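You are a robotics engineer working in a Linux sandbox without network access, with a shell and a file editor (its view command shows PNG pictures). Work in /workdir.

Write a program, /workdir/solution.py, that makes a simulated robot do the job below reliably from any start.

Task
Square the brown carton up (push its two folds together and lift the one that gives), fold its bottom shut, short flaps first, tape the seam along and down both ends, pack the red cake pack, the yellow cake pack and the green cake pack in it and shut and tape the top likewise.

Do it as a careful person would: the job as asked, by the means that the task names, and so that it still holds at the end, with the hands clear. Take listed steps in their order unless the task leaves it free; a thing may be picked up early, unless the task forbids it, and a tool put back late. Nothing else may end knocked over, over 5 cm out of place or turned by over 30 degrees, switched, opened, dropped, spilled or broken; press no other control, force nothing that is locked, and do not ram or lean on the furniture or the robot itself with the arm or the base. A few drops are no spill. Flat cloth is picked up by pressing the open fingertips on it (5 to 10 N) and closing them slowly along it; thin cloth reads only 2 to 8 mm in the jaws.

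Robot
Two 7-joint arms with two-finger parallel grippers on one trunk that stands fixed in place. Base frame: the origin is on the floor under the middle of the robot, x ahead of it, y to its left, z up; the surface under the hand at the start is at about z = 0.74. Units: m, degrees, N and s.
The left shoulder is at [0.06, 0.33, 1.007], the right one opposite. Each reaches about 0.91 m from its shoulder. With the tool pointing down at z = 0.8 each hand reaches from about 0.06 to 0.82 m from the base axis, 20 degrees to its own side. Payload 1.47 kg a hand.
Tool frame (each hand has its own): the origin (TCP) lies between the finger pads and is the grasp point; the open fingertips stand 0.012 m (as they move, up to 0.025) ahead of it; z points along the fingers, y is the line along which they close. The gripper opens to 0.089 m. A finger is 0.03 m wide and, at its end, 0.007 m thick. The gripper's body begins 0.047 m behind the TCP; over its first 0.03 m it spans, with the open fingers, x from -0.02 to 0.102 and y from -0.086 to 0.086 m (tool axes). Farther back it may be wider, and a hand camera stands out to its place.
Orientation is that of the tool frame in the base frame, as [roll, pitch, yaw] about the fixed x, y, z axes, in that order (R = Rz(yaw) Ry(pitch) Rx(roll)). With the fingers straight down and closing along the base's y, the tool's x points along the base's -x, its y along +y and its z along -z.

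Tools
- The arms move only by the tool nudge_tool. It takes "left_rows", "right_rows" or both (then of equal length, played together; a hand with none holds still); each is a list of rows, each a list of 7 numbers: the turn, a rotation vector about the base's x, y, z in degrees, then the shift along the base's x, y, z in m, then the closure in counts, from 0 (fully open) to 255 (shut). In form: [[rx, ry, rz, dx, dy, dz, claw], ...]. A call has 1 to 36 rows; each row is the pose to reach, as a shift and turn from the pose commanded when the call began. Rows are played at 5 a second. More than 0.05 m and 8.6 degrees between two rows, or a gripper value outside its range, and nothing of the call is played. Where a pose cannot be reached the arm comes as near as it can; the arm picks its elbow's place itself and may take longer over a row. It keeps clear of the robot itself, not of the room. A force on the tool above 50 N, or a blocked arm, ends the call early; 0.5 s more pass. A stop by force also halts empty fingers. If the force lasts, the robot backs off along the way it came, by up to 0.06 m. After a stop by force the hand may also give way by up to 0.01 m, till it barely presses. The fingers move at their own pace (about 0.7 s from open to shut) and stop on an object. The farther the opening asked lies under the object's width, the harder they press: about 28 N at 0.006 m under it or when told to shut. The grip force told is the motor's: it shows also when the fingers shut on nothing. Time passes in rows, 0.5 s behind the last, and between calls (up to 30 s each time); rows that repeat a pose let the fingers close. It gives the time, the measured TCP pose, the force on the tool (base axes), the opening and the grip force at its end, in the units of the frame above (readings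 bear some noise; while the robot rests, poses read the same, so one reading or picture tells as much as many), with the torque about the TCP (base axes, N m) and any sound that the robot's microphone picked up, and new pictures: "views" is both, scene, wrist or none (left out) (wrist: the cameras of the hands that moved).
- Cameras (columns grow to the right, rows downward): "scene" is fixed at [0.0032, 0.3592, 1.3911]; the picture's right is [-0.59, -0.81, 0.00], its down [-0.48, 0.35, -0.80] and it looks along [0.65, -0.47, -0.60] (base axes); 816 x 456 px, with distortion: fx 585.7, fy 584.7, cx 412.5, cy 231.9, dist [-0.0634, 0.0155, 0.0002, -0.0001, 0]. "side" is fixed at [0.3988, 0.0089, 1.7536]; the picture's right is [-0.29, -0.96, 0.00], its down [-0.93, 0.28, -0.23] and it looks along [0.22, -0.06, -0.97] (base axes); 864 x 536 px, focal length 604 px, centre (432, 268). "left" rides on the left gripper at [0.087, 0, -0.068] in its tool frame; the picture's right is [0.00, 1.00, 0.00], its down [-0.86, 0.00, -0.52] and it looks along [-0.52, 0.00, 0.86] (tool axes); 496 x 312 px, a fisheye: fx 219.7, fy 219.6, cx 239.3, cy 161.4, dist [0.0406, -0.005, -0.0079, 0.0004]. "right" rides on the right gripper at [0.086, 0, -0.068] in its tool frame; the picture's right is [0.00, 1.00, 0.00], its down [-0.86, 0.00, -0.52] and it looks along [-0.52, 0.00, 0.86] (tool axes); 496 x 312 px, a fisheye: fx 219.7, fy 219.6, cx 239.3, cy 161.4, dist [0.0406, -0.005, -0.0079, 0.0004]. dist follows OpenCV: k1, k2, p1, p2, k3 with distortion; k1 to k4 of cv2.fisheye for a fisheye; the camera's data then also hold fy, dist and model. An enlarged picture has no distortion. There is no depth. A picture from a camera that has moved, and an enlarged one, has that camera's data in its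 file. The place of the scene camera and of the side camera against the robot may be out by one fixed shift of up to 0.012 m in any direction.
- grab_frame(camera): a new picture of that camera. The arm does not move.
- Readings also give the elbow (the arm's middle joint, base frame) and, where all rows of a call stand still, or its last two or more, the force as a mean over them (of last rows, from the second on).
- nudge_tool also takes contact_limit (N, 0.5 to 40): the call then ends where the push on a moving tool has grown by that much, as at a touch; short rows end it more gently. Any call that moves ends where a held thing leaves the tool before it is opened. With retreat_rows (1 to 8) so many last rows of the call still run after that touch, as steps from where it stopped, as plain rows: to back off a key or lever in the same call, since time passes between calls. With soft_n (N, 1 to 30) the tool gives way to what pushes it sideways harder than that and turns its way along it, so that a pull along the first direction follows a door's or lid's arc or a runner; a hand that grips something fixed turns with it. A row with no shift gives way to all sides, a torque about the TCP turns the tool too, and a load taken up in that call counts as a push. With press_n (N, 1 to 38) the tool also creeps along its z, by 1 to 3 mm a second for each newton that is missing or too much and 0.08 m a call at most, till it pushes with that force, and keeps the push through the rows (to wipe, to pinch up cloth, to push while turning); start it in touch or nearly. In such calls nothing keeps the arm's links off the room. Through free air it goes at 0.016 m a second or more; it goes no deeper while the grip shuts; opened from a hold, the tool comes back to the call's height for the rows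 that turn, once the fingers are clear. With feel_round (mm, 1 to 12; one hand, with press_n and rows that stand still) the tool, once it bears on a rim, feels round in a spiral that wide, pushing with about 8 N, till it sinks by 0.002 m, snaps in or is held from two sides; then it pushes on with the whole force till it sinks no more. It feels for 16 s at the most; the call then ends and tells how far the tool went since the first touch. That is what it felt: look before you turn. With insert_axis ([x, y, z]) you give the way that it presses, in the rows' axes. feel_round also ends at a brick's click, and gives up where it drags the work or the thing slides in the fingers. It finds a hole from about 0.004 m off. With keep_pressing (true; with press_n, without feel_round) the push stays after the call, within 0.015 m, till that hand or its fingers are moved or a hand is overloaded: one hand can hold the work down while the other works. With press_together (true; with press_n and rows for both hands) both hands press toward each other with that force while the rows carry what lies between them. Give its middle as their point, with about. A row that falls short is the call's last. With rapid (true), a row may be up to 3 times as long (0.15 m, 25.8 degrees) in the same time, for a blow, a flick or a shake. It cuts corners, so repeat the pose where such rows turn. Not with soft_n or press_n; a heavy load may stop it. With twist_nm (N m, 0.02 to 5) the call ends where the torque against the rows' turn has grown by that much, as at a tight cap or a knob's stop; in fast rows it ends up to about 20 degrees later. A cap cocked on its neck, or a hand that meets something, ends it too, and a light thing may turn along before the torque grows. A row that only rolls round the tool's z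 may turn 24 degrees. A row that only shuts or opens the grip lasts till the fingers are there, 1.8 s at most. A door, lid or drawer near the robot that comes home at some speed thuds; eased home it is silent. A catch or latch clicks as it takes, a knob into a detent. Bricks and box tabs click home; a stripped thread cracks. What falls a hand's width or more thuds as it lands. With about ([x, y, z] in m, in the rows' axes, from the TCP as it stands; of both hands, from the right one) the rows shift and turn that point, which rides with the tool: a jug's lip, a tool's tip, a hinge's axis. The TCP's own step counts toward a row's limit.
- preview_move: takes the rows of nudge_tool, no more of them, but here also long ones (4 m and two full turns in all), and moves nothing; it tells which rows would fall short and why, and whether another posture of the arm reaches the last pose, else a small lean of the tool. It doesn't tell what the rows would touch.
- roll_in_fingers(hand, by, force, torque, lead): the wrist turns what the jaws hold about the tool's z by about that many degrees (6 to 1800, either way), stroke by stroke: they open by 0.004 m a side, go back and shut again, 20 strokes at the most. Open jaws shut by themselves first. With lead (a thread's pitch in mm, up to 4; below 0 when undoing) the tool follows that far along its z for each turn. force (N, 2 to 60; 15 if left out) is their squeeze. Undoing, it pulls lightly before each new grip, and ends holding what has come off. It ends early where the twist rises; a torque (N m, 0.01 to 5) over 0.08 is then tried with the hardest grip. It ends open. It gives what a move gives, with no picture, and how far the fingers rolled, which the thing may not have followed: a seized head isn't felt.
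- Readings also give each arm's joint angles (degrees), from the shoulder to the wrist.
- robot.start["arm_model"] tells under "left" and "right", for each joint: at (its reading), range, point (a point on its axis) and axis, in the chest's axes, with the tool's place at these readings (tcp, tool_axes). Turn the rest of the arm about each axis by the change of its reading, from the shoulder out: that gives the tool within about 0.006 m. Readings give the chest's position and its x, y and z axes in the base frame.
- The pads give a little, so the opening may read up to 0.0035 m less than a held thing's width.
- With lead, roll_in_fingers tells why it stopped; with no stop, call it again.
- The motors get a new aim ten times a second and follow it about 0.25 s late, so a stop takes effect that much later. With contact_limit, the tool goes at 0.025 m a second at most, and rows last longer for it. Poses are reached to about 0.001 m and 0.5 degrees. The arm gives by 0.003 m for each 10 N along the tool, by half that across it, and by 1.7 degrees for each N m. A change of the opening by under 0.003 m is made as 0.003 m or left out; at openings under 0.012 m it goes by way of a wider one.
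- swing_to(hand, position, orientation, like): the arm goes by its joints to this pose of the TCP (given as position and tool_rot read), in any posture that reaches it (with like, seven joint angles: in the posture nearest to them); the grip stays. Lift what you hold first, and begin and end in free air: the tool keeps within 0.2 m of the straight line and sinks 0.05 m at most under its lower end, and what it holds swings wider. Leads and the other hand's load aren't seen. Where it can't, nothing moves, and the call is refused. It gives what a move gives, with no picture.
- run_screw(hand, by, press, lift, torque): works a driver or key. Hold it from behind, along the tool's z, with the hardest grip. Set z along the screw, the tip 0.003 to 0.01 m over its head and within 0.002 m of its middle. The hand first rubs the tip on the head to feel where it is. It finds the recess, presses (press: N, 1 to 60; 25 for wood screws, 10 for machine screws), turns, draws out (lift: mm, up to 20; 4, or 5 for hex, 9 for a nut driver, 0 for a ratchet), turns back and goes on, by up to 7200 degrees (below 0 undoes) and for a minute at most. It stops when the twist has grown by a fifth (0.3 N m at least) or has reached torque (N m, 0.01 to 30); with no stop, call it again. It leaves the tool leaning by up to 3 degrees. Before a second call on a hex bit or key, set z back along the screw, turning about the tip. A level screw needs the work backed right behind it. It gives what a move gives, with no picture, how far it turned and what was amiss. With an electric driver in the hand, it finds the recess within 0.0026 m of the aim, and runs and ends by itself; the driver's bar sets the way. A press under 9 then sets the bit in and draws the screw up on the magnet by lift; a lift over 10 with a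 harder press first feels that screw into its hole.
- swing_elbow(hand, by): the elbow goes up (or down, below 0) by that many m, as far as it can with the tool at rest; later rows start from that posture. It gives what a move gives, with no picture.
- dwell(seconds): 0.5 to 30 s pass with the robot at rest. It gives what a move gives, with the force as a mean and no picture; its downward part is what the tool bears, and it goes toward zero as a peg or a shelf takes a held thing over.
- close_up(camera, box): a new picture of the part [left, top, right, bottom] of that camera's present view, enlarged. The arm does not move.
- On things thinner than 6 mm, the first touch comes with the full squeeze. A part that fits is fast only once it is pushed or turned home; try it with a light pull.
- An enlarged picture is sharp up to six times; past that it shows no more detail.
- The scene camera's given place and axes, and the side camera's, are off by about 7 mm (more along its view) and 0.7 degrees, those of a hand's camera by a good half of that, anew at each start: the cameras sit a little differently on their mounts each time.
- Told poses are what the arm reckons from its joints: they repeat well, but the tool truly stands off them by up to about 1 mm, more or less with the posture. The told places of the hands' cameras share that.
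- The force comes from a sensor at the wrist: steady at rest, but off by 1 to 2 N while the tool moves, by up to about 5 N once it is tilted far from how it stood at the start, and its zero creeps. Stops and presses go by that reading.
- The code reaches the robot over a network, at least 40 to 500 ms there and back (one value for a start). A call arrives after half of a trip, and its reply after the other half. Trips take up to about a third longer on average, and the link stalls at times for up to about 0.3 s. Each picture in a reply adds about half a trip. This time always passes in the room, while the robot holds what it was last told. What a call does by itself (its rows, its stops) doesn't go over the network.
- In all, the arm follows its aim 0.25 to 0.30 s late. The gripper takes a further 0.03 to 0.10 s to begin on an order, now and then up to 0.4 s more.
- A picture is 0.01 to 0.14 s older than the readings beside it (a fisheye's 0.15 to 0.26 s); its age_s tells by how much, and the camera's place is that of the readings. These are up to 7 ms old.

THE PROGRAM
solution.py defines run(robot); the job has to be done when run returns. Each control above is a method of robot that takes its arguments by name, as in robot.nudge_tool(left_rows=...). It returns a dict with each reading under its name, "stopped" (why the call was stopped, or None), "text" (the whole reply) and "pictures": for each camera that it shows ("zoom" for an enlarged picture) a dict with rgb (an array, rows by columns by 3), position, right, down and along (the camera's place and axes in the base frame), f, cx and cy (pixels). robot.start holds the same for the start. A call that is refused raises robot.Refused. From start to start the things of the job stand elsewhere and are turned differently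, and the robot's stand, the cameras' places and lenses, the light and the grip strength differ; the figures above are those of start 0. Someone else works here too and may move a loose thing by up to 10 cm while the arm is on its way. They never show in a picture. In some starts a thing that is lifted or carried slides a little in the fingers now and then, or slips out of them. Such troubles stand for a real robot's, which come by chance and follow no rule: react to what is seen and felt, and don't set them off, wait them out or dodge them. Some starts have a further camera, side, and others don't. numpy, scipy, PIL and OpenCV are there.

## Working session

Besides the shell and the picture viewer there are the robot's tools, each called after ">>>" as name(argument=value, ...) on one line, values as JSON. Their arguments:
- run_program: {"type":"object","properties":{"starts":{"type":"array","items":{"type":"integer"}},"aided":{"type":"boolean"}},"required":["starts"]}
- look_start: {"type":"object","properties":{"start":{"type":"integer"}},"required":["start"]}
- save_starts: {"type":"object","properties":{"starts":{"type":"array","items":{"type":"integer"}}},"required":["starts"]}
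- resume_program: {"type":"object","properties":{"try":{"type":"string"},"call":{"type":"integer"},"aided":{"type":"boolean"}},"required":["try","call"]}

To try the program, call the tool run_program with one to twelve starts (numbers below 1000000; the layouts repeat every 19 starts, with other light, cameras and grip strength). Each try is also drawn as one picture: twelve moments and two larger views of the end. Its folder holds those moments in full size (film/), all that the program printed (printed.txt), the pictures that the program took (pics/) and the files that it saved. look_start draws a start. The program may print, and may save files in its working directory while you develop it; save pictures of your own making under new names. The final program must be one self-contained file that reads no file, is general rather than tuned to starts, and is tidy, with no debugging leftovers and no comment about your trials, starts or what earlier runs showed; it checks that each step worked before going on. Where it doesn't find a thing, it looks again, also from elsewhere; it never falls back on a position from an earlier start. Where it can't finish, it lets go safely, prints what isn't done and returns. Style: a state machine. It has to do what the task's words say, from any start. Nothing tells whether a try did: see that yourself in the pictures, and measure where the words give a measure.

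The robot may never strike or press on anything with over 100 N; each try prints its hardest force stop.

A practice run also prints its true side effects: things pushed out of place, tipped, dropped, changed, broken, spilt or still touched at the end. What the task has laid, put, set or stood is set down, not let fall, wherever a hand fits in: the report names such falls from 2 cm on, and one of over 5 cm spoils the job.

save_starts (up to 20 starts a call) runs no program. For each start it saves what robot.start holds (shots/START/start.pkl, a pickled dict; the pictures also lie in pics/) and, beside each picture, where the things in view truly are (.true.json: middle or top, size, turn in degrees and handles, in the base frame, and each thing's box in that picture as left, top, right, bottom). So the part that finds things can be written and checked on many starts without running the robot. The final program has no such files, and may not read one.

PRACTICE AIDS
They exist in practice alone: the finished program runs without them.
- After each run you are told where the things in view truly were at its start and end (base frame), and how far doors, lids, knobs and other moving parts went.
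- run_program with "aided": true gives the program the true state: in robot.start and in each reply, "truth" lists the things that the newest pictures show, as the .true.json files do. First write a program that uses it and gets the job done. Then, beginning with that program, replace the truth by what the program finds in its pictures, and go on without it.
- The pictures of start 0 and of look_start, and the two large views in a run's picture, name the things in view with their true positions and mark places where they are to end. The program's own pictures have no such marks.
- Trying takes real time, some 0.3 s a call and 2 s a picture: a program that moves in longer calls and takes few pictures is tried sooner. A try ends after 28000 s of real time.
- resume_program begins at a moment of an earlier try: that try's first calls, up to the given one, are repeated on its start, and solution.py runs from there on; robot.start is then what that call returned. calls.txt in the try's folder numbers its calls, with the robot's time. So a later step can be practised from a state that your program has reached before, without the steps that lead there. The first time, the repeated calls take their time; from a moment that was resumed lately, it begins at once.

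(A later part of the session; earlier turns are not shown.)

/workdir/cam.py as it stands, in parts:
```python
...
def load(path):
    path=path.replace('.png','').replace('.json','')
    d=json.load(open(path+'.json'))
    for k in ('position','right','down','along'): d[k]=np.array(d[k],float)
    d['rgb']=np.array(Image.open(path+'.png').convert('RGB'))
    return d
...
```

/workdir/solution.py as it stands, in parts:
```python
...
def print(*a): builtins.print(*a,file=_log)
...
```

```bash
cd /workdir; ls; ls dev; cat dev/base0.py dev/sq.py
```

```text
__pycache__
cam.py
dev
last.sh
mk.sh
mont.py
pics
runs
shots
solution.py
start0
v
base0.py
e1.py
e10.py
e2.py
e3.py
e4.py
e5.py
e6.py
e7.py
e8.py
e9.py
sq.py
import numpy as np, json, cv2
from scipy.spatial.transform import Rotation as Rot
X,Y,Z=np.eye(3)
HANDS=('left','right')
def unit(v):
    v=np.asarray(v,float);return v/np.linalg.norm(v)
def frame(z,xhint):
    z=unit(z);x=np.array(xhint,float);x=unit(x-z*(x@z))
    return np.column_stack([x,np.cross(z,x),z])
def rot(axis,deg): return Rot.from_rotvec(unit(axis)*np.radians(deg)).as_matrix()
def heading(deg): return np.array([np.cos(np.radians(deg)),np.sin(np.radians(deg)),0.])
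def project(pic,P):
    P=np.asarray(P,float); d=P-pic['position']
    x,y,z=d@pic['right'],d@pic['down'],d@pic['along']
    k=pic.get('dist')
    if pic.get('model')=='fisheye':
        r=np.hypot(x,y)+1e-12;t=np.arctan2(r,z);t2=t*t
        s=t*(1+t2*(k[0]+t2*(k[1]+t2*(k[2]+t2*k[3]))))/r;u,v=x*s,y*s
    else:
        z=np.where(z>1e-3,z,np.nan);u,v=x/z,y/z
        if k is not None:
            r2=u*u+v*v;s=1+r2*(k[0]+r2*(k[1]+r2*k[4]))
            u,v=u*s+2*k[2]*u*v+k[3]*(r2+2*u*u),v*s+k[2]*(r2+2*v*v)+2*k[3]*u*v
    return np.stack([u*pic['f']+pic['cx'],v*pic.get('fy',pic['f'])+pic['cy']],-1)
_log=open('log.txt','w',buffering=1)
import builtins
def print(*a): builtins.print(*a,file=_log)
class Bot:
    def __init__(s,robot):
        s.r=robot;s.last=robot.start;s.cmd={};s.claw={};s.truth={};s.n=0;s.cams=dict(robot.start.get('pictures') or {})
        s.take(robot.start)
        for h in HANDS:
            s.cmd[h]=s.pose(h);s.claw[h]=int(np.clip(round((0.0888-s.last[h+'_width'])/0.0888*255),0,255))
    def take(s,r):
        if 'left_position' in r: s.last=r
        for t in r.get('truth') or []: s.truth[t['name'].replace('brown carton ','')]=t
        s.fresh=[t['name'].replace('brown carton ','') for t in r.get('truth') or []]
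        for c,p in (r.get('pictures') or {}).items(): s.cams[c]=p
        return r
    def call(s,name,**k):
        s.n+=1
        return s.take(getattr(s.r,name)(**k))
    def pose(s,h):
        return np.array(s.last[h+'_position'],float),Rot.from_euler('xyz',s.last[h+'_tool_rot'],degrees=True).as_matrix()
    def swing(s,h,p,R,like=None):
        k={} if like is None else {'like':[float(v) for v in like]}
        r=s.call('swing_to',hand=h,position=[float(v) for v in p],orientation=[float(v) for v in Rot.from_matrix(R).as_euler('xyz',degrees=True)],**k)
        s.cmd[h]=(np.array(p,float),R) if not r['stopped'] else s.pose(h)
        return r
    def path(s,left=None,right=None,v=0.15,w=35,**opt):
        """waypoints: (p,R,claw) with None = keep; both lists the same length"""
        ways={h:x for h,x in (('left',left),('right',right)) if x}
        cur={h:(*s.cmd[h],s.claw[h]) for h in ways};rows={h:[] for h in ways}
        for i in range(max(map(len,ways.values()))):
            tg={};n=1
            for h,x in ways.items():
                a=cur[h];b=list(x[min(i,len(x)-1)])+[None]*2
                b=[a[j] if b[j] is None else b[j] for j in range(3)];b[0]=np.array(b[0],float);tg[h]=b
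                ang=np.degrees(Rot.from_matrix(b[1]@a[1].T).magnitude())
                n=max(n,int(np.ceil(np.linalg.norm(b[0]-a[0])/min(v/5,.048)-1e-6)),int(np.ceil(ang/min(w/5,8.3)-1e-6)))
            for h,b in tg.items():
                a=cur[h];rv=Rot.from_matrix(b[1]@a[1].T).as_rotvec()
                for j in range(1,n+1):
                    f=j/n;rows[h].append((a[0]+f*(b[0]-a[0]),Rot.from_rotvec(f*rv).as_matrix()@a[1],a[2]+f*(b[2]-a[2])))
                cur[h]=b
        N=len(next(iter(rows.values())))
        for i in range(0,N,36):
            k={}
            for h in rows:
                p0,R0=s.cmd[h]
                k[h+'_rows']=[[*map(float,Rot.from_matrix(R@R0.T).as_rotvec(degrees=True)),*map(float,p-p0),int(round(c))] for p,R,c in rows[h][i:i+36]]
            r=s.call('nudge_tool',**k,**opt)
            for h in rows:
                p,R,c=rows[h][i:i+36][-1];s.claw[h]=int(round(c))
                s.cmd[h]=s.pose(h) if r['stopped'] or 'press_n' in opt or 'soft_n' in opt else (p,R)
                e=np.linalg.norm(s.pose(h)[0]-p)
                if e>.008 and not r['stopped']: print('  off',h,round(e,4))
            if r['stopped']:
                print('  stopped:',r['stopped'][:90]);break
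        return r
    def go(s,h,p=None,R=None,c=None,**k): return s.path(**{h:[(p,R,c)]},**k)
    def shift(s,h,d,**k): return s.go(h,s.cmd[h][0]+np.array(d,float),**k)
    def grab(s,cam): return s.call('grab_frame',camera=cam)['pictures'][cam]
    def zoom(s,cam,pt,size,fresh=False):
        pic=s.grab(cam) if fresh or cam not in s.cams else s.cams[cam]
        u=project(pic,pt);half=size/2/np.linalg.norm(np.array(pt)-pic['position'])*pic['f']
        H,W=pic['rgb'].shape[:2]
        b=[max(0,u[0]-half*W/H),max(0,u[1]-half),min(W,u[0]+half*W/H),min(H,u[1]+half)]
        try: return s.call('close_up',camera=cam,box=[int(x) for x in b])['pictures']['zoom']
        except s.r.Refused as e: print(e)
    def show(s,tag=''):
        r=s.last
        print(f"[{s.n}] {tag} t={r['time_s']}",*[f"{h[0].upper()} {r[h+'_position']} F{r[h+'_force']} w{r[h+'_width']} g{r[h+'_finger_force']}".replace(', ',',') for h in HANDS],r.get('sound') or '')
    def joints(s): print('    q',*[s.last[h+'_joint angles'] for h in HANDS])
    def state(s):
        T=s.truth;c=T.get('brown carton')
        print('    carton',c and (c['centre'],c['yaw'],c['tilt'],'*' if 'brown carton' in s.fresh else 'old'),' '.join(''.join(x[0] for x in n.split())+'='+str(T[n]['now']) for n in sorted(s.fresh) if 'now' in T[n] and (abs(T[n]['now'])>.5)))
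def lean(d,deg): return unit(-Z*np.cos(np.radians(deg))-d*np.sin(np.radians(deg)))
def tcp(pt,R,loc): return pt-R@np.array(loc)
def _look(s,cam='side'): s.grab(cam);s.state()
Bot.look=_look
locL=[-.015,0,.0245];locR=[.015,0,.0245]
def open_carton(b,upto=90):
    c=b.truth['brown carton'];ex=heading(c['yaw']);ey=np.cross(Z,ex);o=np.array([*c['centre'][:2],0.74])
    P=lambda x,y,z:o+x*ex+y*ey+z*Z
    RL=frame(lean(-ex,7),-ex);RR=frame(lean(ex,12),-ex);cl=140
    b.swing('right',tcp(P(.28,0,.12),RR,locR),RR)
    b.swing('left',tcp(P(-.12,0,.12),RL,locL),RL)
    b.path(left=[(tcp(P(-.118,0,.10),RL,locL),RL,cl),(tcp(P(-.111,0,.012),RL,locL),RL,cl)],right=[(tcp(P(.28,0,.10),RR,locR),RR,cl),(tcp(P(.273,0,.015),RR,locR),RR,cl)])
    b.shift('left',-Z*.02,v=.01,contact_limit=3);zl=b.pose('left')[0][2]
    b.shift('right',-Z*.02,v=.01,contact_limit=3);zr=b.pose('right')[0][2]
    pl=tcp(P(-.111,0,0),RL,locL);pl[2]=zl+.0003
    pr=tcp(P(.273,0,0),RR,locR);pr[2]=zr+.003
    b.path(left=[(pl,RL),(pl+ex*.006,RL),(pl+ex*.012,),(pl+ex*.021,)],right=[(pr,RR),(pr-ex*.008,RR),(pr-ex*.012,),(pr-ex*.019+Z*.02,)],v=.02);b.show('buckle');b.look('scene')
    def poses(th):
        t=np.radians(th)
        over=np.interp(th,[10,20,30,45,60],[1,.8,.55,.25,0.15])
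        RL=frame(lean(-ex,np.interp(th,[55,90],[7,22])),-ex)
        RR=frame(lean(ex,np.interp(th,[10,45,90],[12,20,25])),-ex)
        h=np.interp(th,[55,90],[.002,.0105])
        pr=P(.105+.16*np.cos(t)-.010*over,0,.002+.16*np.sin(t))
        return (tcp(P(-.105+.013*over,0,h),RL,locL),RL),(tcp(pr,RR,locR),RR)
    ps=[poses(t) for t in range(15,upto+1,5)];b.path(left=[p[0] for p in ps],right=[p[1] for p in ps],v=.08);b.show('up');b.look('scene')
    return P,ex,poses
```

```bash
cd /workdir; cat cam.py mont.py last.sh mk.sh; cat dev/e10.py; ls runs 2>/dev/null | tail -5; ./last.sh
```

```text
import numpy as np, json, cv2, pickle
from PIL import Image, ImageDraw
def load(path):
    path=path.replace('.png','').replace('.json','')
    d=json.load(open(path+'.json'))
    for k in ('position','right','down','along'): d[k]=np.array(d[k],float)
    d['rgb']=np.array(Image.open(path+'.png').convert('RGB'))
    return d
def project(pic,P):
    P=np.asarray(P,float); d=P-pic['position']
    x,y,z=d@pic['right'],d@pic['down'],d@pic['along']
    k=pic.get('dist')
    if pic.get('model')=='fisheye':
        r=np.hypot(x,y)+1e-12;t=np.arctan2(r,z);t2=t*t
        s=t*(1+t2*(k[0]+t2*(k[1]+t2*(k[2]+t2*k[3]))))/r;u,v=x*s,y*s
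    else:
        z=np.where(z>1e-3,z,np.nan);u,v=x/z,y/z
        if k is not None:
            r2=u*u+v*v;s=1+r2*(k[0]+r2*(k[1]+r2*k[4]))
            u,v=u*s+2*k[2]*u*v+k[3]*(r2+2*u*u),v*s+k[2]*(r2+2*v*v)+2*k[3]*u*v
    return np.stack([u*pic['f']+pic['cx'],v*pic.get('fy',pic['f'])+pic['cy']],-1)
def ray(pic,uv):
    uv=np.asarray(uv,float).reshape(-1,1,2)
    K=np.array([[pic['f'],0,pic['cx']],[0,pic.get('fy',pic['f']),pic['cy']],[0,0,1]])
    k=pic.get('dist')
    if pic.get('model')=='fisheye': n=cv2.fisheye.undistortPoints(uv,K,np.array(k,float))
    else: n=cv2.undistortPoints(uv,K,None if k is None else np.array(k,float))
    n=n.reshape(-1,2); d=n[:,:1]*pic['right']+n[:,1:]*pic['down']+pic['along']
    return d/np.linalg.norm(d,axis=1,keepdims=True)
def back(pic,uv,z):
    d=ray(pic,uv);return pic['position']+d*((z-pic['position'][2])/d[:,2])[:,None]
def plane(pic,o,eu,ev,ur,vr,res,grid=None):
    u=np.arange(ur[0],ur[1],res);v=np.arange(vr[1],vr[0],-res)
    U,V=np.meshgrid(u,v);P=np.array(o)+U[...,None]*np.array(eu)+V[...,None]*np.array(ev)
    q=np.nan_to_num(project(pic,P),nan=-9).astype(np.float32)
    im=cv2.remap(pic['rgb'],q[...,0],q[...,1],cv2.INTER_CUBIC)
    if grid:
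        ov=im.copy()
        for a in np.arange(np.ceil(ur[0]/grid)*grid,ur[1],grid):
            c=int(round((a-ur[0])/res));cv2.line(ov,(c,0),(c,im.shape[0]),(255,255,255),1)
        for a in np.arange(np.ceil(vr[0]/grid)*grid,vr[1],grid):
            c=int(round((vr[1]-a)/res));cv2.line(ov,(0,c),(im.shape[1],c),(255,255,255),1)
        im=cv2.addWeighted(im,.75,ov,.25,0)
        for a in np.arange(np.ceil(ur[0]/grid)*grid,ur[1],grid):
            cv2.putText(im,'%d'%round(a*1000),(int((a-ur[0])/res)+1,10),0,.35,(255,255,0),1)
        for a in np.arange(np.ceil(vr[0]/grid)*grid,vr[1],grid):
            cv2.putText(im,'%d'%round(a*1000),(1,int((vr[1]-a)/res)-1),0,.35,(255,255,0),1)
    return im
def tri(pics,uvs):
    A=np.zeros((3,3));b=np.zeros(3)
    for p,uv in zip(pics,uvs):
        d=ray(p,uv)[0];M=np.eye(3)-np.outer(d,d);A+=M;b+=M@p['position']
    X=np.linalg.solve(A,b)
    return X,[float(np.linalg.norm(project(p,X)-uv)) for p,uv in zip(pics,uvs)]
def save(im,f): Image.fromarray(im).save(f)
import sys
from PIL import Image, ImageDraw
def mont(files,out,cols,scale=1.0,labels=None,crop=None):
    ims=[Image.open(f).convert('RGB') for f in files]
    if crop: ims=[i.crop(crop) for i in ims]
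    w=int(max(i.width for i in ims)*scale);h=int(max(i.height for i in ims)*scale)
    rows=(len(ims)+cols-1)//cols
    M=Image.new('RGB',(w*cols,h*rows))
    for k,i in enumerate(ims):
        i=i.resize((int(i.width*scale),int(i.height*scale)),Image.LANCZOS)
        d=ImageDraw.Draw(i); d.text((3,3),labels[k] if labels else files[k][-28:],fill=(255,255,0))
        M.paste(i,((k%cols)*w,(k//cols)*h))
    M.save(out)
if __name__=='__main__':
    mont(sys.argv[4:],sys.argv[1],int(sys.argv[2]),float(sys.argv[3]))
#!/bin/bash
ls -d /workdir/runs/* | tail -${1:-1} | head -1
#!/bin/bash
cd /workdir; cat $(for f in "$@"; do echo dev/$f.py; done) > solution.py; python3 -m py_compile solution.py
def run(robot):
    b=Bot(robot)
    P,ex,poses=open_carton(b)
    b.call('dwell',seconds=25)
    b.path(right=[poses(t)[1] for t in range(85,24,-5)],v=.08);b.show('back');b.look('scene')
    b.path(right=[poses(t)[1] for t in range(30,91,5)],v=.08);b.show('up');b.look('scene')
    def R(th,d):
        t=np.radians(th);RR=frame(lean(ex,np.interp(th,[90,150],[25,10])),-ex)
        return (tcp(P(.105+.16*np.cos(t),0,.002+.16*np.sin(t)-d),RR,locR),RR)
    b.path(right=[R(92,.006)]);b.show('press')
    b.shift('left',-ex*.03+Z*.02);b.shift('left',Z*.25-ex*.12);b.show();b.look('scene')
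    for top in (120,150,170):
        b.path(right=[R(t,.005) for t in range(95,top+1,5)],v=.08);b.show(top);b.look('scene')
        for t0 in range(top-20,69,-20):
            b.path(right=[R(t,.004) for t in range(t0+15,t0-1,-5)],v=.08);b.show(t0);b.look('scene')
            if t0<=90: break
011_start7
012_start7
013_start7
014_start7
015_start0
/workdir/runs/015_start0
```

View /workdir/start0/pics/000_scene.png

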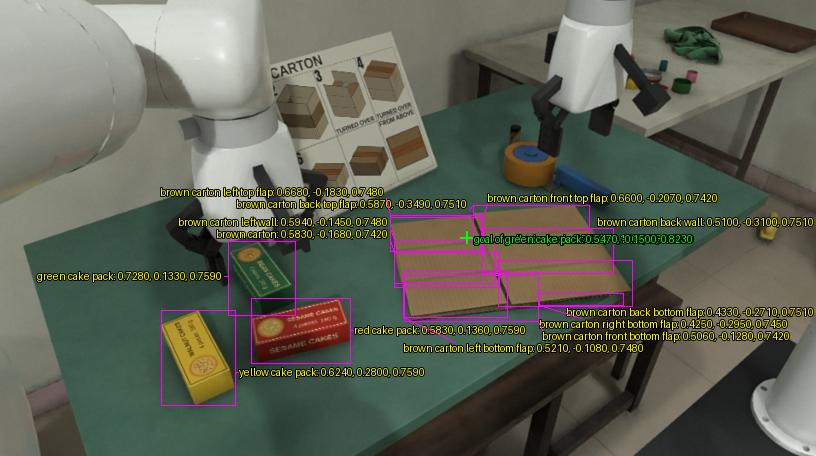

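View /workdir/start0/pics/000_side.png

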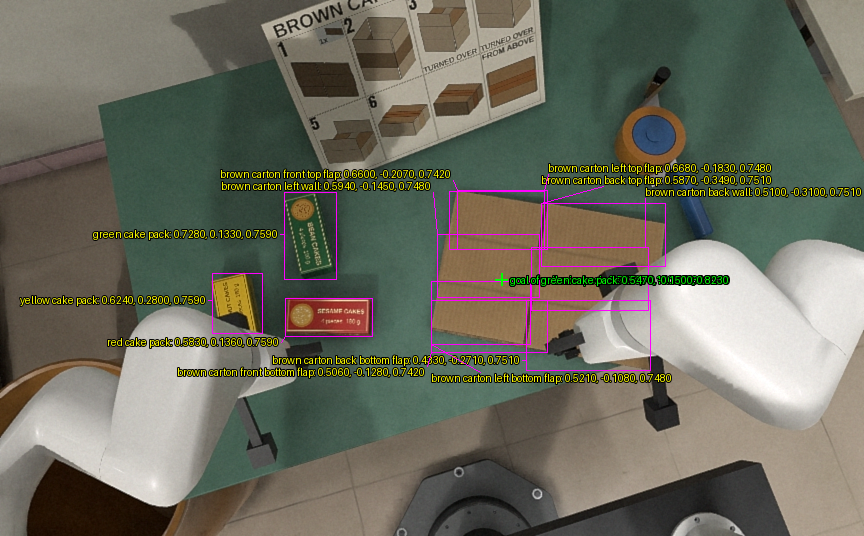

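```bash
cd /workdir; cat runs/015_start0/log.txt | cut -c1-220; cat runs/015_start0/calls.txt | cut -c1-100 | head -40; ls runs/015_start0 runs/015_start0/pics
```

```text
  stopped: stopped in row 6 (left hand): the force on the tool changed by as much as was asked; the c
  stopped: stopped in row 7 (right hand): the force on the tool changed by as much as was asked; the 
  off left 0.0146
  off right 0.0081
[6] buckle t=15.5 L [0.6398,-0.0595,0.7653] F[6.6,13.9,0.6] w0.0403 g0.0 R [0.4557,-0.4194,0.7896] F[-6.8,-13.3,1.0] w0.0403 g0.5 
    carton ([0.584, -0.168, 0.742], -117.0, 0, '*') bw=171.0 lw=9.0
[8] up t=19.5 L [0.6419,-0.0542,0.7676] F[2.1,3.1,-1.2] w0.0403 g0.0 R [0.5257,-0.2824,0.9207] F[-1.9,-3.0,5.1] w0.0403 g0.9 
    carton ([0.583, -0.169, 0.747], -117.0, 3, '*') bw=86.3 lw=93.7 rw=93.7
[11] back t=48.5 L [0.6435,-0.0521,0.7685] F[2.9,4.6,0.0] w0.0403 g0.2 R [0.4623,-0.4073,0.8309] F[-3.5,-6.7,3.9] w0.0403 g0.9 
    carton ([0.585, -0.166, 0.745], -117.0, 2, '*') bw=153.0 lw=27.0
[13] up t=52.1 L [0.6416,-0.0537,0.7675] F[1.6,2.8,-0.8] w0.0403 g0.2 R [0.5255,-0.2819,0.9204] F[-2.1,-2.3,5.0] w0.0403 g0.9 
    carton ([0.582, -0.17, 0.746], -117.0, 2, '*') bw=86.3 lw=93.7 rw=93.7
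[15] press t=53.7 L [0.6427,-0.0522,0.7678] F[3.5,3.8,-1.2] w0.0403 g0.1 R [0.528,-0.2784,0.9193] F[-3.5,-2.8,12.0] w0.0413 g2.2 
  off left 0.1002
[17]  t=57.0 L [0.6882,0.0405,0.9469] F[0.4,-0.1,-0.1] w0.0403 g0.0 R [0.5287,-0.2767,0.9194] F[-1.6,0.5,12.7] w0.0408 g1.4 
    carton ([0.583, -0.17, 0.742], -116.0, 0, '*') bw=86.5 lw=93.5 rw=93.5
[19] 120 t=59.0 L [0.6884,0.0407,0.9465] F[0.3,-0.2,0.1] w0.0403 g0.2 R [0.5618,-0.2089,0.8946] F[0.2,-0.6,0.7] w0.0401 g0.4 
    carton ([0.59, -0.155, 0.742], -117.0, 0, '*') bw=62.1 lw=117.9 rw=117.9
[21] 100 t=60.7 L [0.6883,0.0406,0.9465] F[0.4,-0.1,0.1] w0.0403 g0.1 R [0.5373,-0.2573,0.9124] F[0.1,0.0,0.1] w0.0401 g0.1 
    carton ([0.602, -0.131, 0.742], -117.0, 0, '*') bw=93.6 lw=86.4 rw=86.4
[23] 80 t=62.3 L [0.6884,0.0405,0.9464] F[0.3,-0.2,0.2] w0.0403 g0.1 R [0.5112,-0.3074,0.9109] F[0.1,-0.1,0.2] w0.0401 g0.1 
    carton ([0.602, -0.13, 0.742], -117.0, 0, '*') bw=126.7 lw=53.3 rw=53.3
[25] 150 t=65.9 L [0.6884,0.0406,0.9465] F[0.1,0.0,-0.2] w0.0403 g0.0 R [0.5893,-0.1542,0.8386] F[0.0,0.3,0.2] w0.0401 g0.1 
    carton ([0.607, -0.12, 0.742], -117.0, 0, '*') bw=156.2 lw=23.8
[27] 130 t=67.5 L [0.6882,0.0404,0.9466] F[0.4,0.0,-0.2] w0.0403 g0.1 R [0.5723,-0.1882,0.8795] F[0.2,-0.1,-0.1] w0.0396 g0.0 
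    carton ([0.607, -0.12, 0.742], -117.0, 0, '*') bw=152.2 lw=27.8
[29] 110 t=69.2 L [0.6882,0.0405,0.9465] F[0.1,-0.4,0.2] w0.0403 g0.2 R [0.5499,-0.2321,0.906] F[0.1,0.2,0.0] w0.0401 g0.1 
    carton ([0.607, -0.12, 0.742], -117.0, 0, '*') bw=152.2 lw=27.8
[31] 90 t=70.9 L [0.6882,0.0404,0.9465] F[0.2,-0.6,0.2] w0.0403 g0.1 R [0.5236,-0.2825,0.9131] F[0.4,0.2,0.1] w0.0401 g0.1 
    carton ([0.607, -0.12, 0.742], -117.0, 0, '*') bw=152.2 lw=27.8
[33] 170 t=74.9 L [0.6883,0.0405,0.9465] F[0.5,-0.3,0.1] w0.0403 g0.1 R [0.5981,-0.1368,0.7861] F[0.1,0.2,0.4] w0.0401 g0.1 
    carton ([0.618, -0.1, 0.742], -117.0, 0, '*') bw=175.6 lw=4.4
[35] 150 t=76.5 L [0.6882,0.0405,0.9466] F[0.5,-0.4,0.2] w0.0403 g0.0 R [0.5891,-0.1546,0.839] F[0.1,-0.2,0.0] w0.0401 g0.0 
    carton ([0.617, -0.101, 0.742], -117.0, 0, '*') bw=167.0 lw=13.0
[37] 130 t=78.2 L [0.6882,0.0405,0.9466] F[0.6,-0.1,0.4] w0.0403 g0.1 R [0.5722,-0.1881,0.8794] F[0.0,0.0,0.1] w0.0401 g0.0 
    carton ([0.617, -0.101, 0.742], -117.0, 0, '*') bw=167.0 lw=13.0
[39] 110 t=79.8 L [0.6882,0.0405,0.9465] F[0.9,-0.2,0.4] w0.0403 g0.0 R [0.5496,-0.232,0.9062] F[0.1,-0.1,0.1] w0.0401 g0.1 
    carton ([0.617, -0.101, 0.742], -117.0, 0, '*') bw=167.0 lw=13.0
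[41] 90 t=81.4 L [0.6882,0.0405,0.9465] F[0.7,0.1,0.1] w0.0403 g0.2 R [0.5243,-0.282,0.9133] F[0.2,0.3,0.2] w0.0396 g0.1 
    carton ([0.617, -0.101, 0.742], -117.0, 0, '*') bw=167.0 lw=13.0
1 1.9 s swing_to
2 7.1 s swing_to
3 8.7 s nudge_tool
4 10.6 s nudge_tool
5 12.6 s nudge_tool
6 15.5 s nudge_tool
7 15.6 s grab_frame
8 19.5 s nudge_tool
9 19.6 s grab_frame
10 45.3 s dwell
11 48.5 s nudge_tool
12 48.6 s grab_frame
13 52.1 s nudge_tool
14 52.2 s grab_frame
15 53.7 s nudge_tool
16 54.9 s nudge_tool
17 57.0 s nudge_tool
18 57.1 s grab_frame
19 59.0 s nudge_tool
20 59.2 s grab_frame
21 60.7 s nudge_tool
22 60.8 s grab_frame
23 62.3 s nudge_tool
24 62.4 s grab_frame
25 65.9 s nudge_tool
26 66.0 s grab_frame
27 67.5 s nudge_tool
28 67.7 s grab_frame
29 69.2 s nudge_tool
30 69.3 s grab_frame
31 70.9 s nudge_tool
32 71.0 s grab_frame
33 74.9 s nudge_tool
34 75.0 s grab_frame
35 76.5 s nudge_tool
36 76.6 s grab_frame
37 78.2 s nudge_tool
38 78.2 s grab_frame
39 79.8 s nudge_tool
40 79.9 s grab_frame
runs/015_start0:
calls.txt
film
film.png
log.txt
pics
printed.txt
solution.py

runs/015_start0/pics:
000_left.json
000_left.png
000_right.json
000_right.png
000_scene.json
000_scene.png
000_side.json
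000_side.png
009_scene.json
009_scene.png
011_scene.json
011_scene.png
015_scene.json
015_scene.png
017_scene.json
017_scene.png
021_scene.json
021_scene.png
023_scene.json
023_scene.png
025_scene.json
025_scene.png
027_scene.json
027_scene.png
029_scene.json
029_scene.png
031_scene.json
031_scene.png
033_scene.json
033_scene.png
035_scene.json
035_scene.png
037_scene.json
037_scene.png
039_scene.json
039_scene.png
041_scene.json
041_scene.png
043_scene.json
043_scene.png
045_scene.json
045_scene.png
```

```bash
cd /workdir; ls runs v; for e in e1 e2 e3; do echo "== $e"; cat dev/$e.py | cut -c1-200; done; ls runs/00[1-3]*/pics | head -120 | tr '\n' ' '
```

```text
runs:
002_start7
003_start18
004_start9
005_start0
006_start0
007_start0
008_start7
009_start7
010_start7
011_start7
012_start7
013_start7
014_start7
015_start0

v:
a.png
b.png
== e1
def run(robot):
    b=Bot(robot)
    b.go('right',[0.42,-0.15,1.0],frame(-Z,-X))
    b.swing('left',[0.42,0.10,0.95],frame([0,-1,-.3],Z))
    b.joints()
    for c in (0,60,95,130,200,235,255):
        r=b.go('right',c=c);r=b.go('right',c=c);b.show(c)
    print(r['text']);print(list(r.keys()))
    b.swing('right',[0.42,-0.10,0.93],frame(-Z,-Y))
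    for c in (0,95,255):
        r=b.go('right',c=c);b.zoom('left',[0.42,-0.1,1.0],.25,True)
    b.go('right',None,frame(-Z,X),0)
    b.zoom('left',[0.42,-0.1,1.0],.25,True)
    b.zoom('left',[0.42,-0.1,1.1],.45,True)
    b.go('right',[0.42,0.0,0.93],frame(-Z,X),0) if False else None
    b.go('left',[0.42,0.35,1.05])
    b.go('right',[0.43,0.0,0.80],None,0)
    for c in (0,95,180,255):
        b.go('right',[0.43,0.0,0.775],None,c)
        b.go('right',[0.43,0.0,0.74],v=.01,contact_limit=3);b.show('touch %d'%c)
        b.shift('right',[0,0,.02])
== e2
def run(robot):
    b=Bot(robot)
    c=b.truth['brown carton'];ex=heading(c['yaw']);ey=np.cross(Z,ex);o=np.array([*c['centre'][:2],0.74])
    P=lambda x,y,z:o+x*ex+y*ey+z*Z
    def lean(d,deg): return unit(-Z*np.cos(np.radians(deg))-d*np.sin(np.radians(deg)))
    def tcp(pt,R,loc): return pt-R@np.array(loc)
    def look(): b.grab('side');b.state()
    RL=frame(lean(-ex,3),-ex)
    RR=frame(lean(ex,3),-ex)
    cl=140
    locL=[-.015,0,.0245];locR=[.015,0,.0245]
    b.swing('left',tcp(P(-.12,0,.15),RL,locL),RL)
    b.swing('right',tcp(P(.28,0,.15),RR,locR),RR);b.joints()
    b.path(left=[(tcp(P(-.118,0,.15),RL,locL),RL,cl),(tcp(P(-.112,0,.003),RL,locL),RL,cl)],right=[(tcp(P(.28,0,.15),RR,locR),RR,cl),(tcp(P(.278,0,.003),RR,locR),RR,cl)]);b.show();b.joints()
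    b.shift('right',-ex*.03,v=.01,contact_limit=4);b.show();look()
    b.shift('right',-ex*.002,v=.01);b.show()
    p=b.cmd['right'][0]+RR@np.array(locR);x0=(p-o)@ex;print('contact x',x0,p)
    r=.16;x1=x0-r
    for th in (4,8,15,30,45,60):
        t=np.radians(th)
        RR=frame(lean(ex,3+max(0,min(th-8,30))*.5),-ex)
        b.go('right',tcp(P(x1+(r-th*.0001)*np.cos(t+.03),0,-.002+r*np.sin(t+.03)),RR,locR),RR,v=.04);b.show(th);look()
    b.zoom('scene',P(.05,0,.05),.4,True)
    b.go('right',tcp(P(.27,0,.18),RR,locR),RR,v=.04);b.show('free');look()
    b.call('dwell',seconds=5);look()
== e3
def run(robot):
    b=Bot(robot)
    ex=heading(-117)
    def look(): b.grab('side');b.state()
    b.claw={'left':140,'right':140}
    b.cmd['left']=(np.array([0.6415,-0.0527,0.7665]),b.cmd['left'][1])
    b.cmd['right']=(b.cmd['right'][0]-ex*.0015,b.cmd['right'][1])
    b.show()
    for i in range(10):
        b.path(left=[(b.cmd['left'][0]+ex*.002,)],right=[(b.cmd['right'][0]-ex*.0015,)],v=.01);b.show(i);look()
        if b.truth['left wall']['now']>5: break
    b.zoom('right',b.cmd['right'][0]-Z*.02,.08,True)
    b.zoom('scene',b.cmd['right'][0]-ex*.2,.35,True)
runs/002_start7/pics: 000_left.json 000_left.png 000_right.json 000_right.png 000_scene.json 000_scene.png 000_side.json 000_side.png 001_zoom.json 001_zoom.png 002_zoom.json 002_zoom.png 003_zoom.json 003_zoom.png 004_zoom.json 004_zoom.png 005_zoom.json 005_zoom.png 006_zoom.json 006_zoom.png 007_zoom.json 007_zoom.png 008_zoom.json 008_zoom.png 009_zoom.json 009_zoom.png  runs/003_start18/pics: 000_left.json 000_left.png 000_right.json 000_right.png 000_scene.json 000_scene.png 000_side.json 000_side.png 003_right.json 003_right.png 004_zoom.json 004_zoom.png 005_right.json 005_right.png 006_zoom.json 006_zoom.png 007_right.json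 007_right.png 008_zoom.json 008_zoom.png 010_right.json 010_right.png 011_zoom.json 011_zoom.png 014_right.json 014_right.png 015_zoom.json 015_zoom.png 019_right.json 019_right.png 020_zoom.json 020_zoom.png 022_side.json 022_side.png 023_zoom.json 023_zoom.png 024_side.json 024_side.png 025_zoom.json 025_zoom.png 026_scene.json 026_scene.png 027_zoom.json 027_zoom.png 
```

```bash
cd /workdir; python3 mont.py v/a.png 3 0.7 runs/003_start18/pics/{004,006,008,011,015,020}_zoom.png; cat runs/003_start18/solution.py | sed -n '/^def run/,$p'; python3 - <<'E'
import json,glob
for f in sorted(glob.glob('shots/0/pics/*.true.json')):
    d=json.load(open(f))
    for t in (d if isinstance(d,list) else d.get('things',d)):
        if 'gun' in str(t) or 'goal' in str(t): print(f,t)
E
```

```text
def run(robot):
    def goto(h,p,R):
        try:
            r=robot.swing_to(hand=h,position=[float(v) for v in p],orientation=[float(v) for v in Rot.from_matrix(R).as_euler('xyz',degrees=True)])
            print(r['text'])
            return r
        except robot.Refused as e:
            print('refused',e)
    def zoom(cam,pt,half,pic=None):
        pic=pic or robot.grab_frame(camera=cam)['pictures'][cam]
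        d=np.array(pt)-pic['position'];v=np.array([d@pic['right'],d@pic['down'],d@pic['along']])
        if pic.get('model')=='fisheye':
            r=np.hypot(v[0],v[1]);th=np.arctan2(r,v[2]);u=v[:2]/r*th*(1+.04*th*th)
        else: u=v[:2]/v[2]
        u=u*pic['f']+[pic['cx'],pic['cy']]
        H,W=pic['rgb'].shape[:2]
        b=[max(0,u[0]-half),max(0,u[1]-half*H/W),min(W,u[0]+half),min(H,u[1]+half*H/W)]
        try: return robot.close_up(camera=cam,box=[int(x) for x in b])
        except robot.Refused as e: print(e)
    g=np.array([0.677,-0.544,0.769])
    goto('right',[0.62,-0.544,0.95],frame([0,0,-1],[-1,0,0]))
    zoom('right',g,160)
    zoom('right',g+[.1,0,0],70)
    zoom('right',g+[0,0,0],70)
    goto('right',[0.72,-0.544,0.90],frame([0,0,-1],[-1,0,0]))
    zoom('right',g+[.1,0,0],100)
    goto('right',[0.76,-0.39,0.85],frame([0,-.5,-1],[0,1,0]))
    zoom('right',g+[.08,0,0],130)
    goto('right',[0.70,-0.55,0.98],frame([0,0,-1],[-1,0,0]))
    goto('right',[0.74,-0.66,0.86],frame([0,.5,-1],[0,-1,0]))
    zoom('right',g+[.08,0,0],130)
    goto('right',[0.4,-0.6,1.05],frame([0,0,-1],[-1,0,0]))
    zoom('side',g,90)
    zoom('side',g+[.1,0,0],45)
    zoom('scene',g,70)
```

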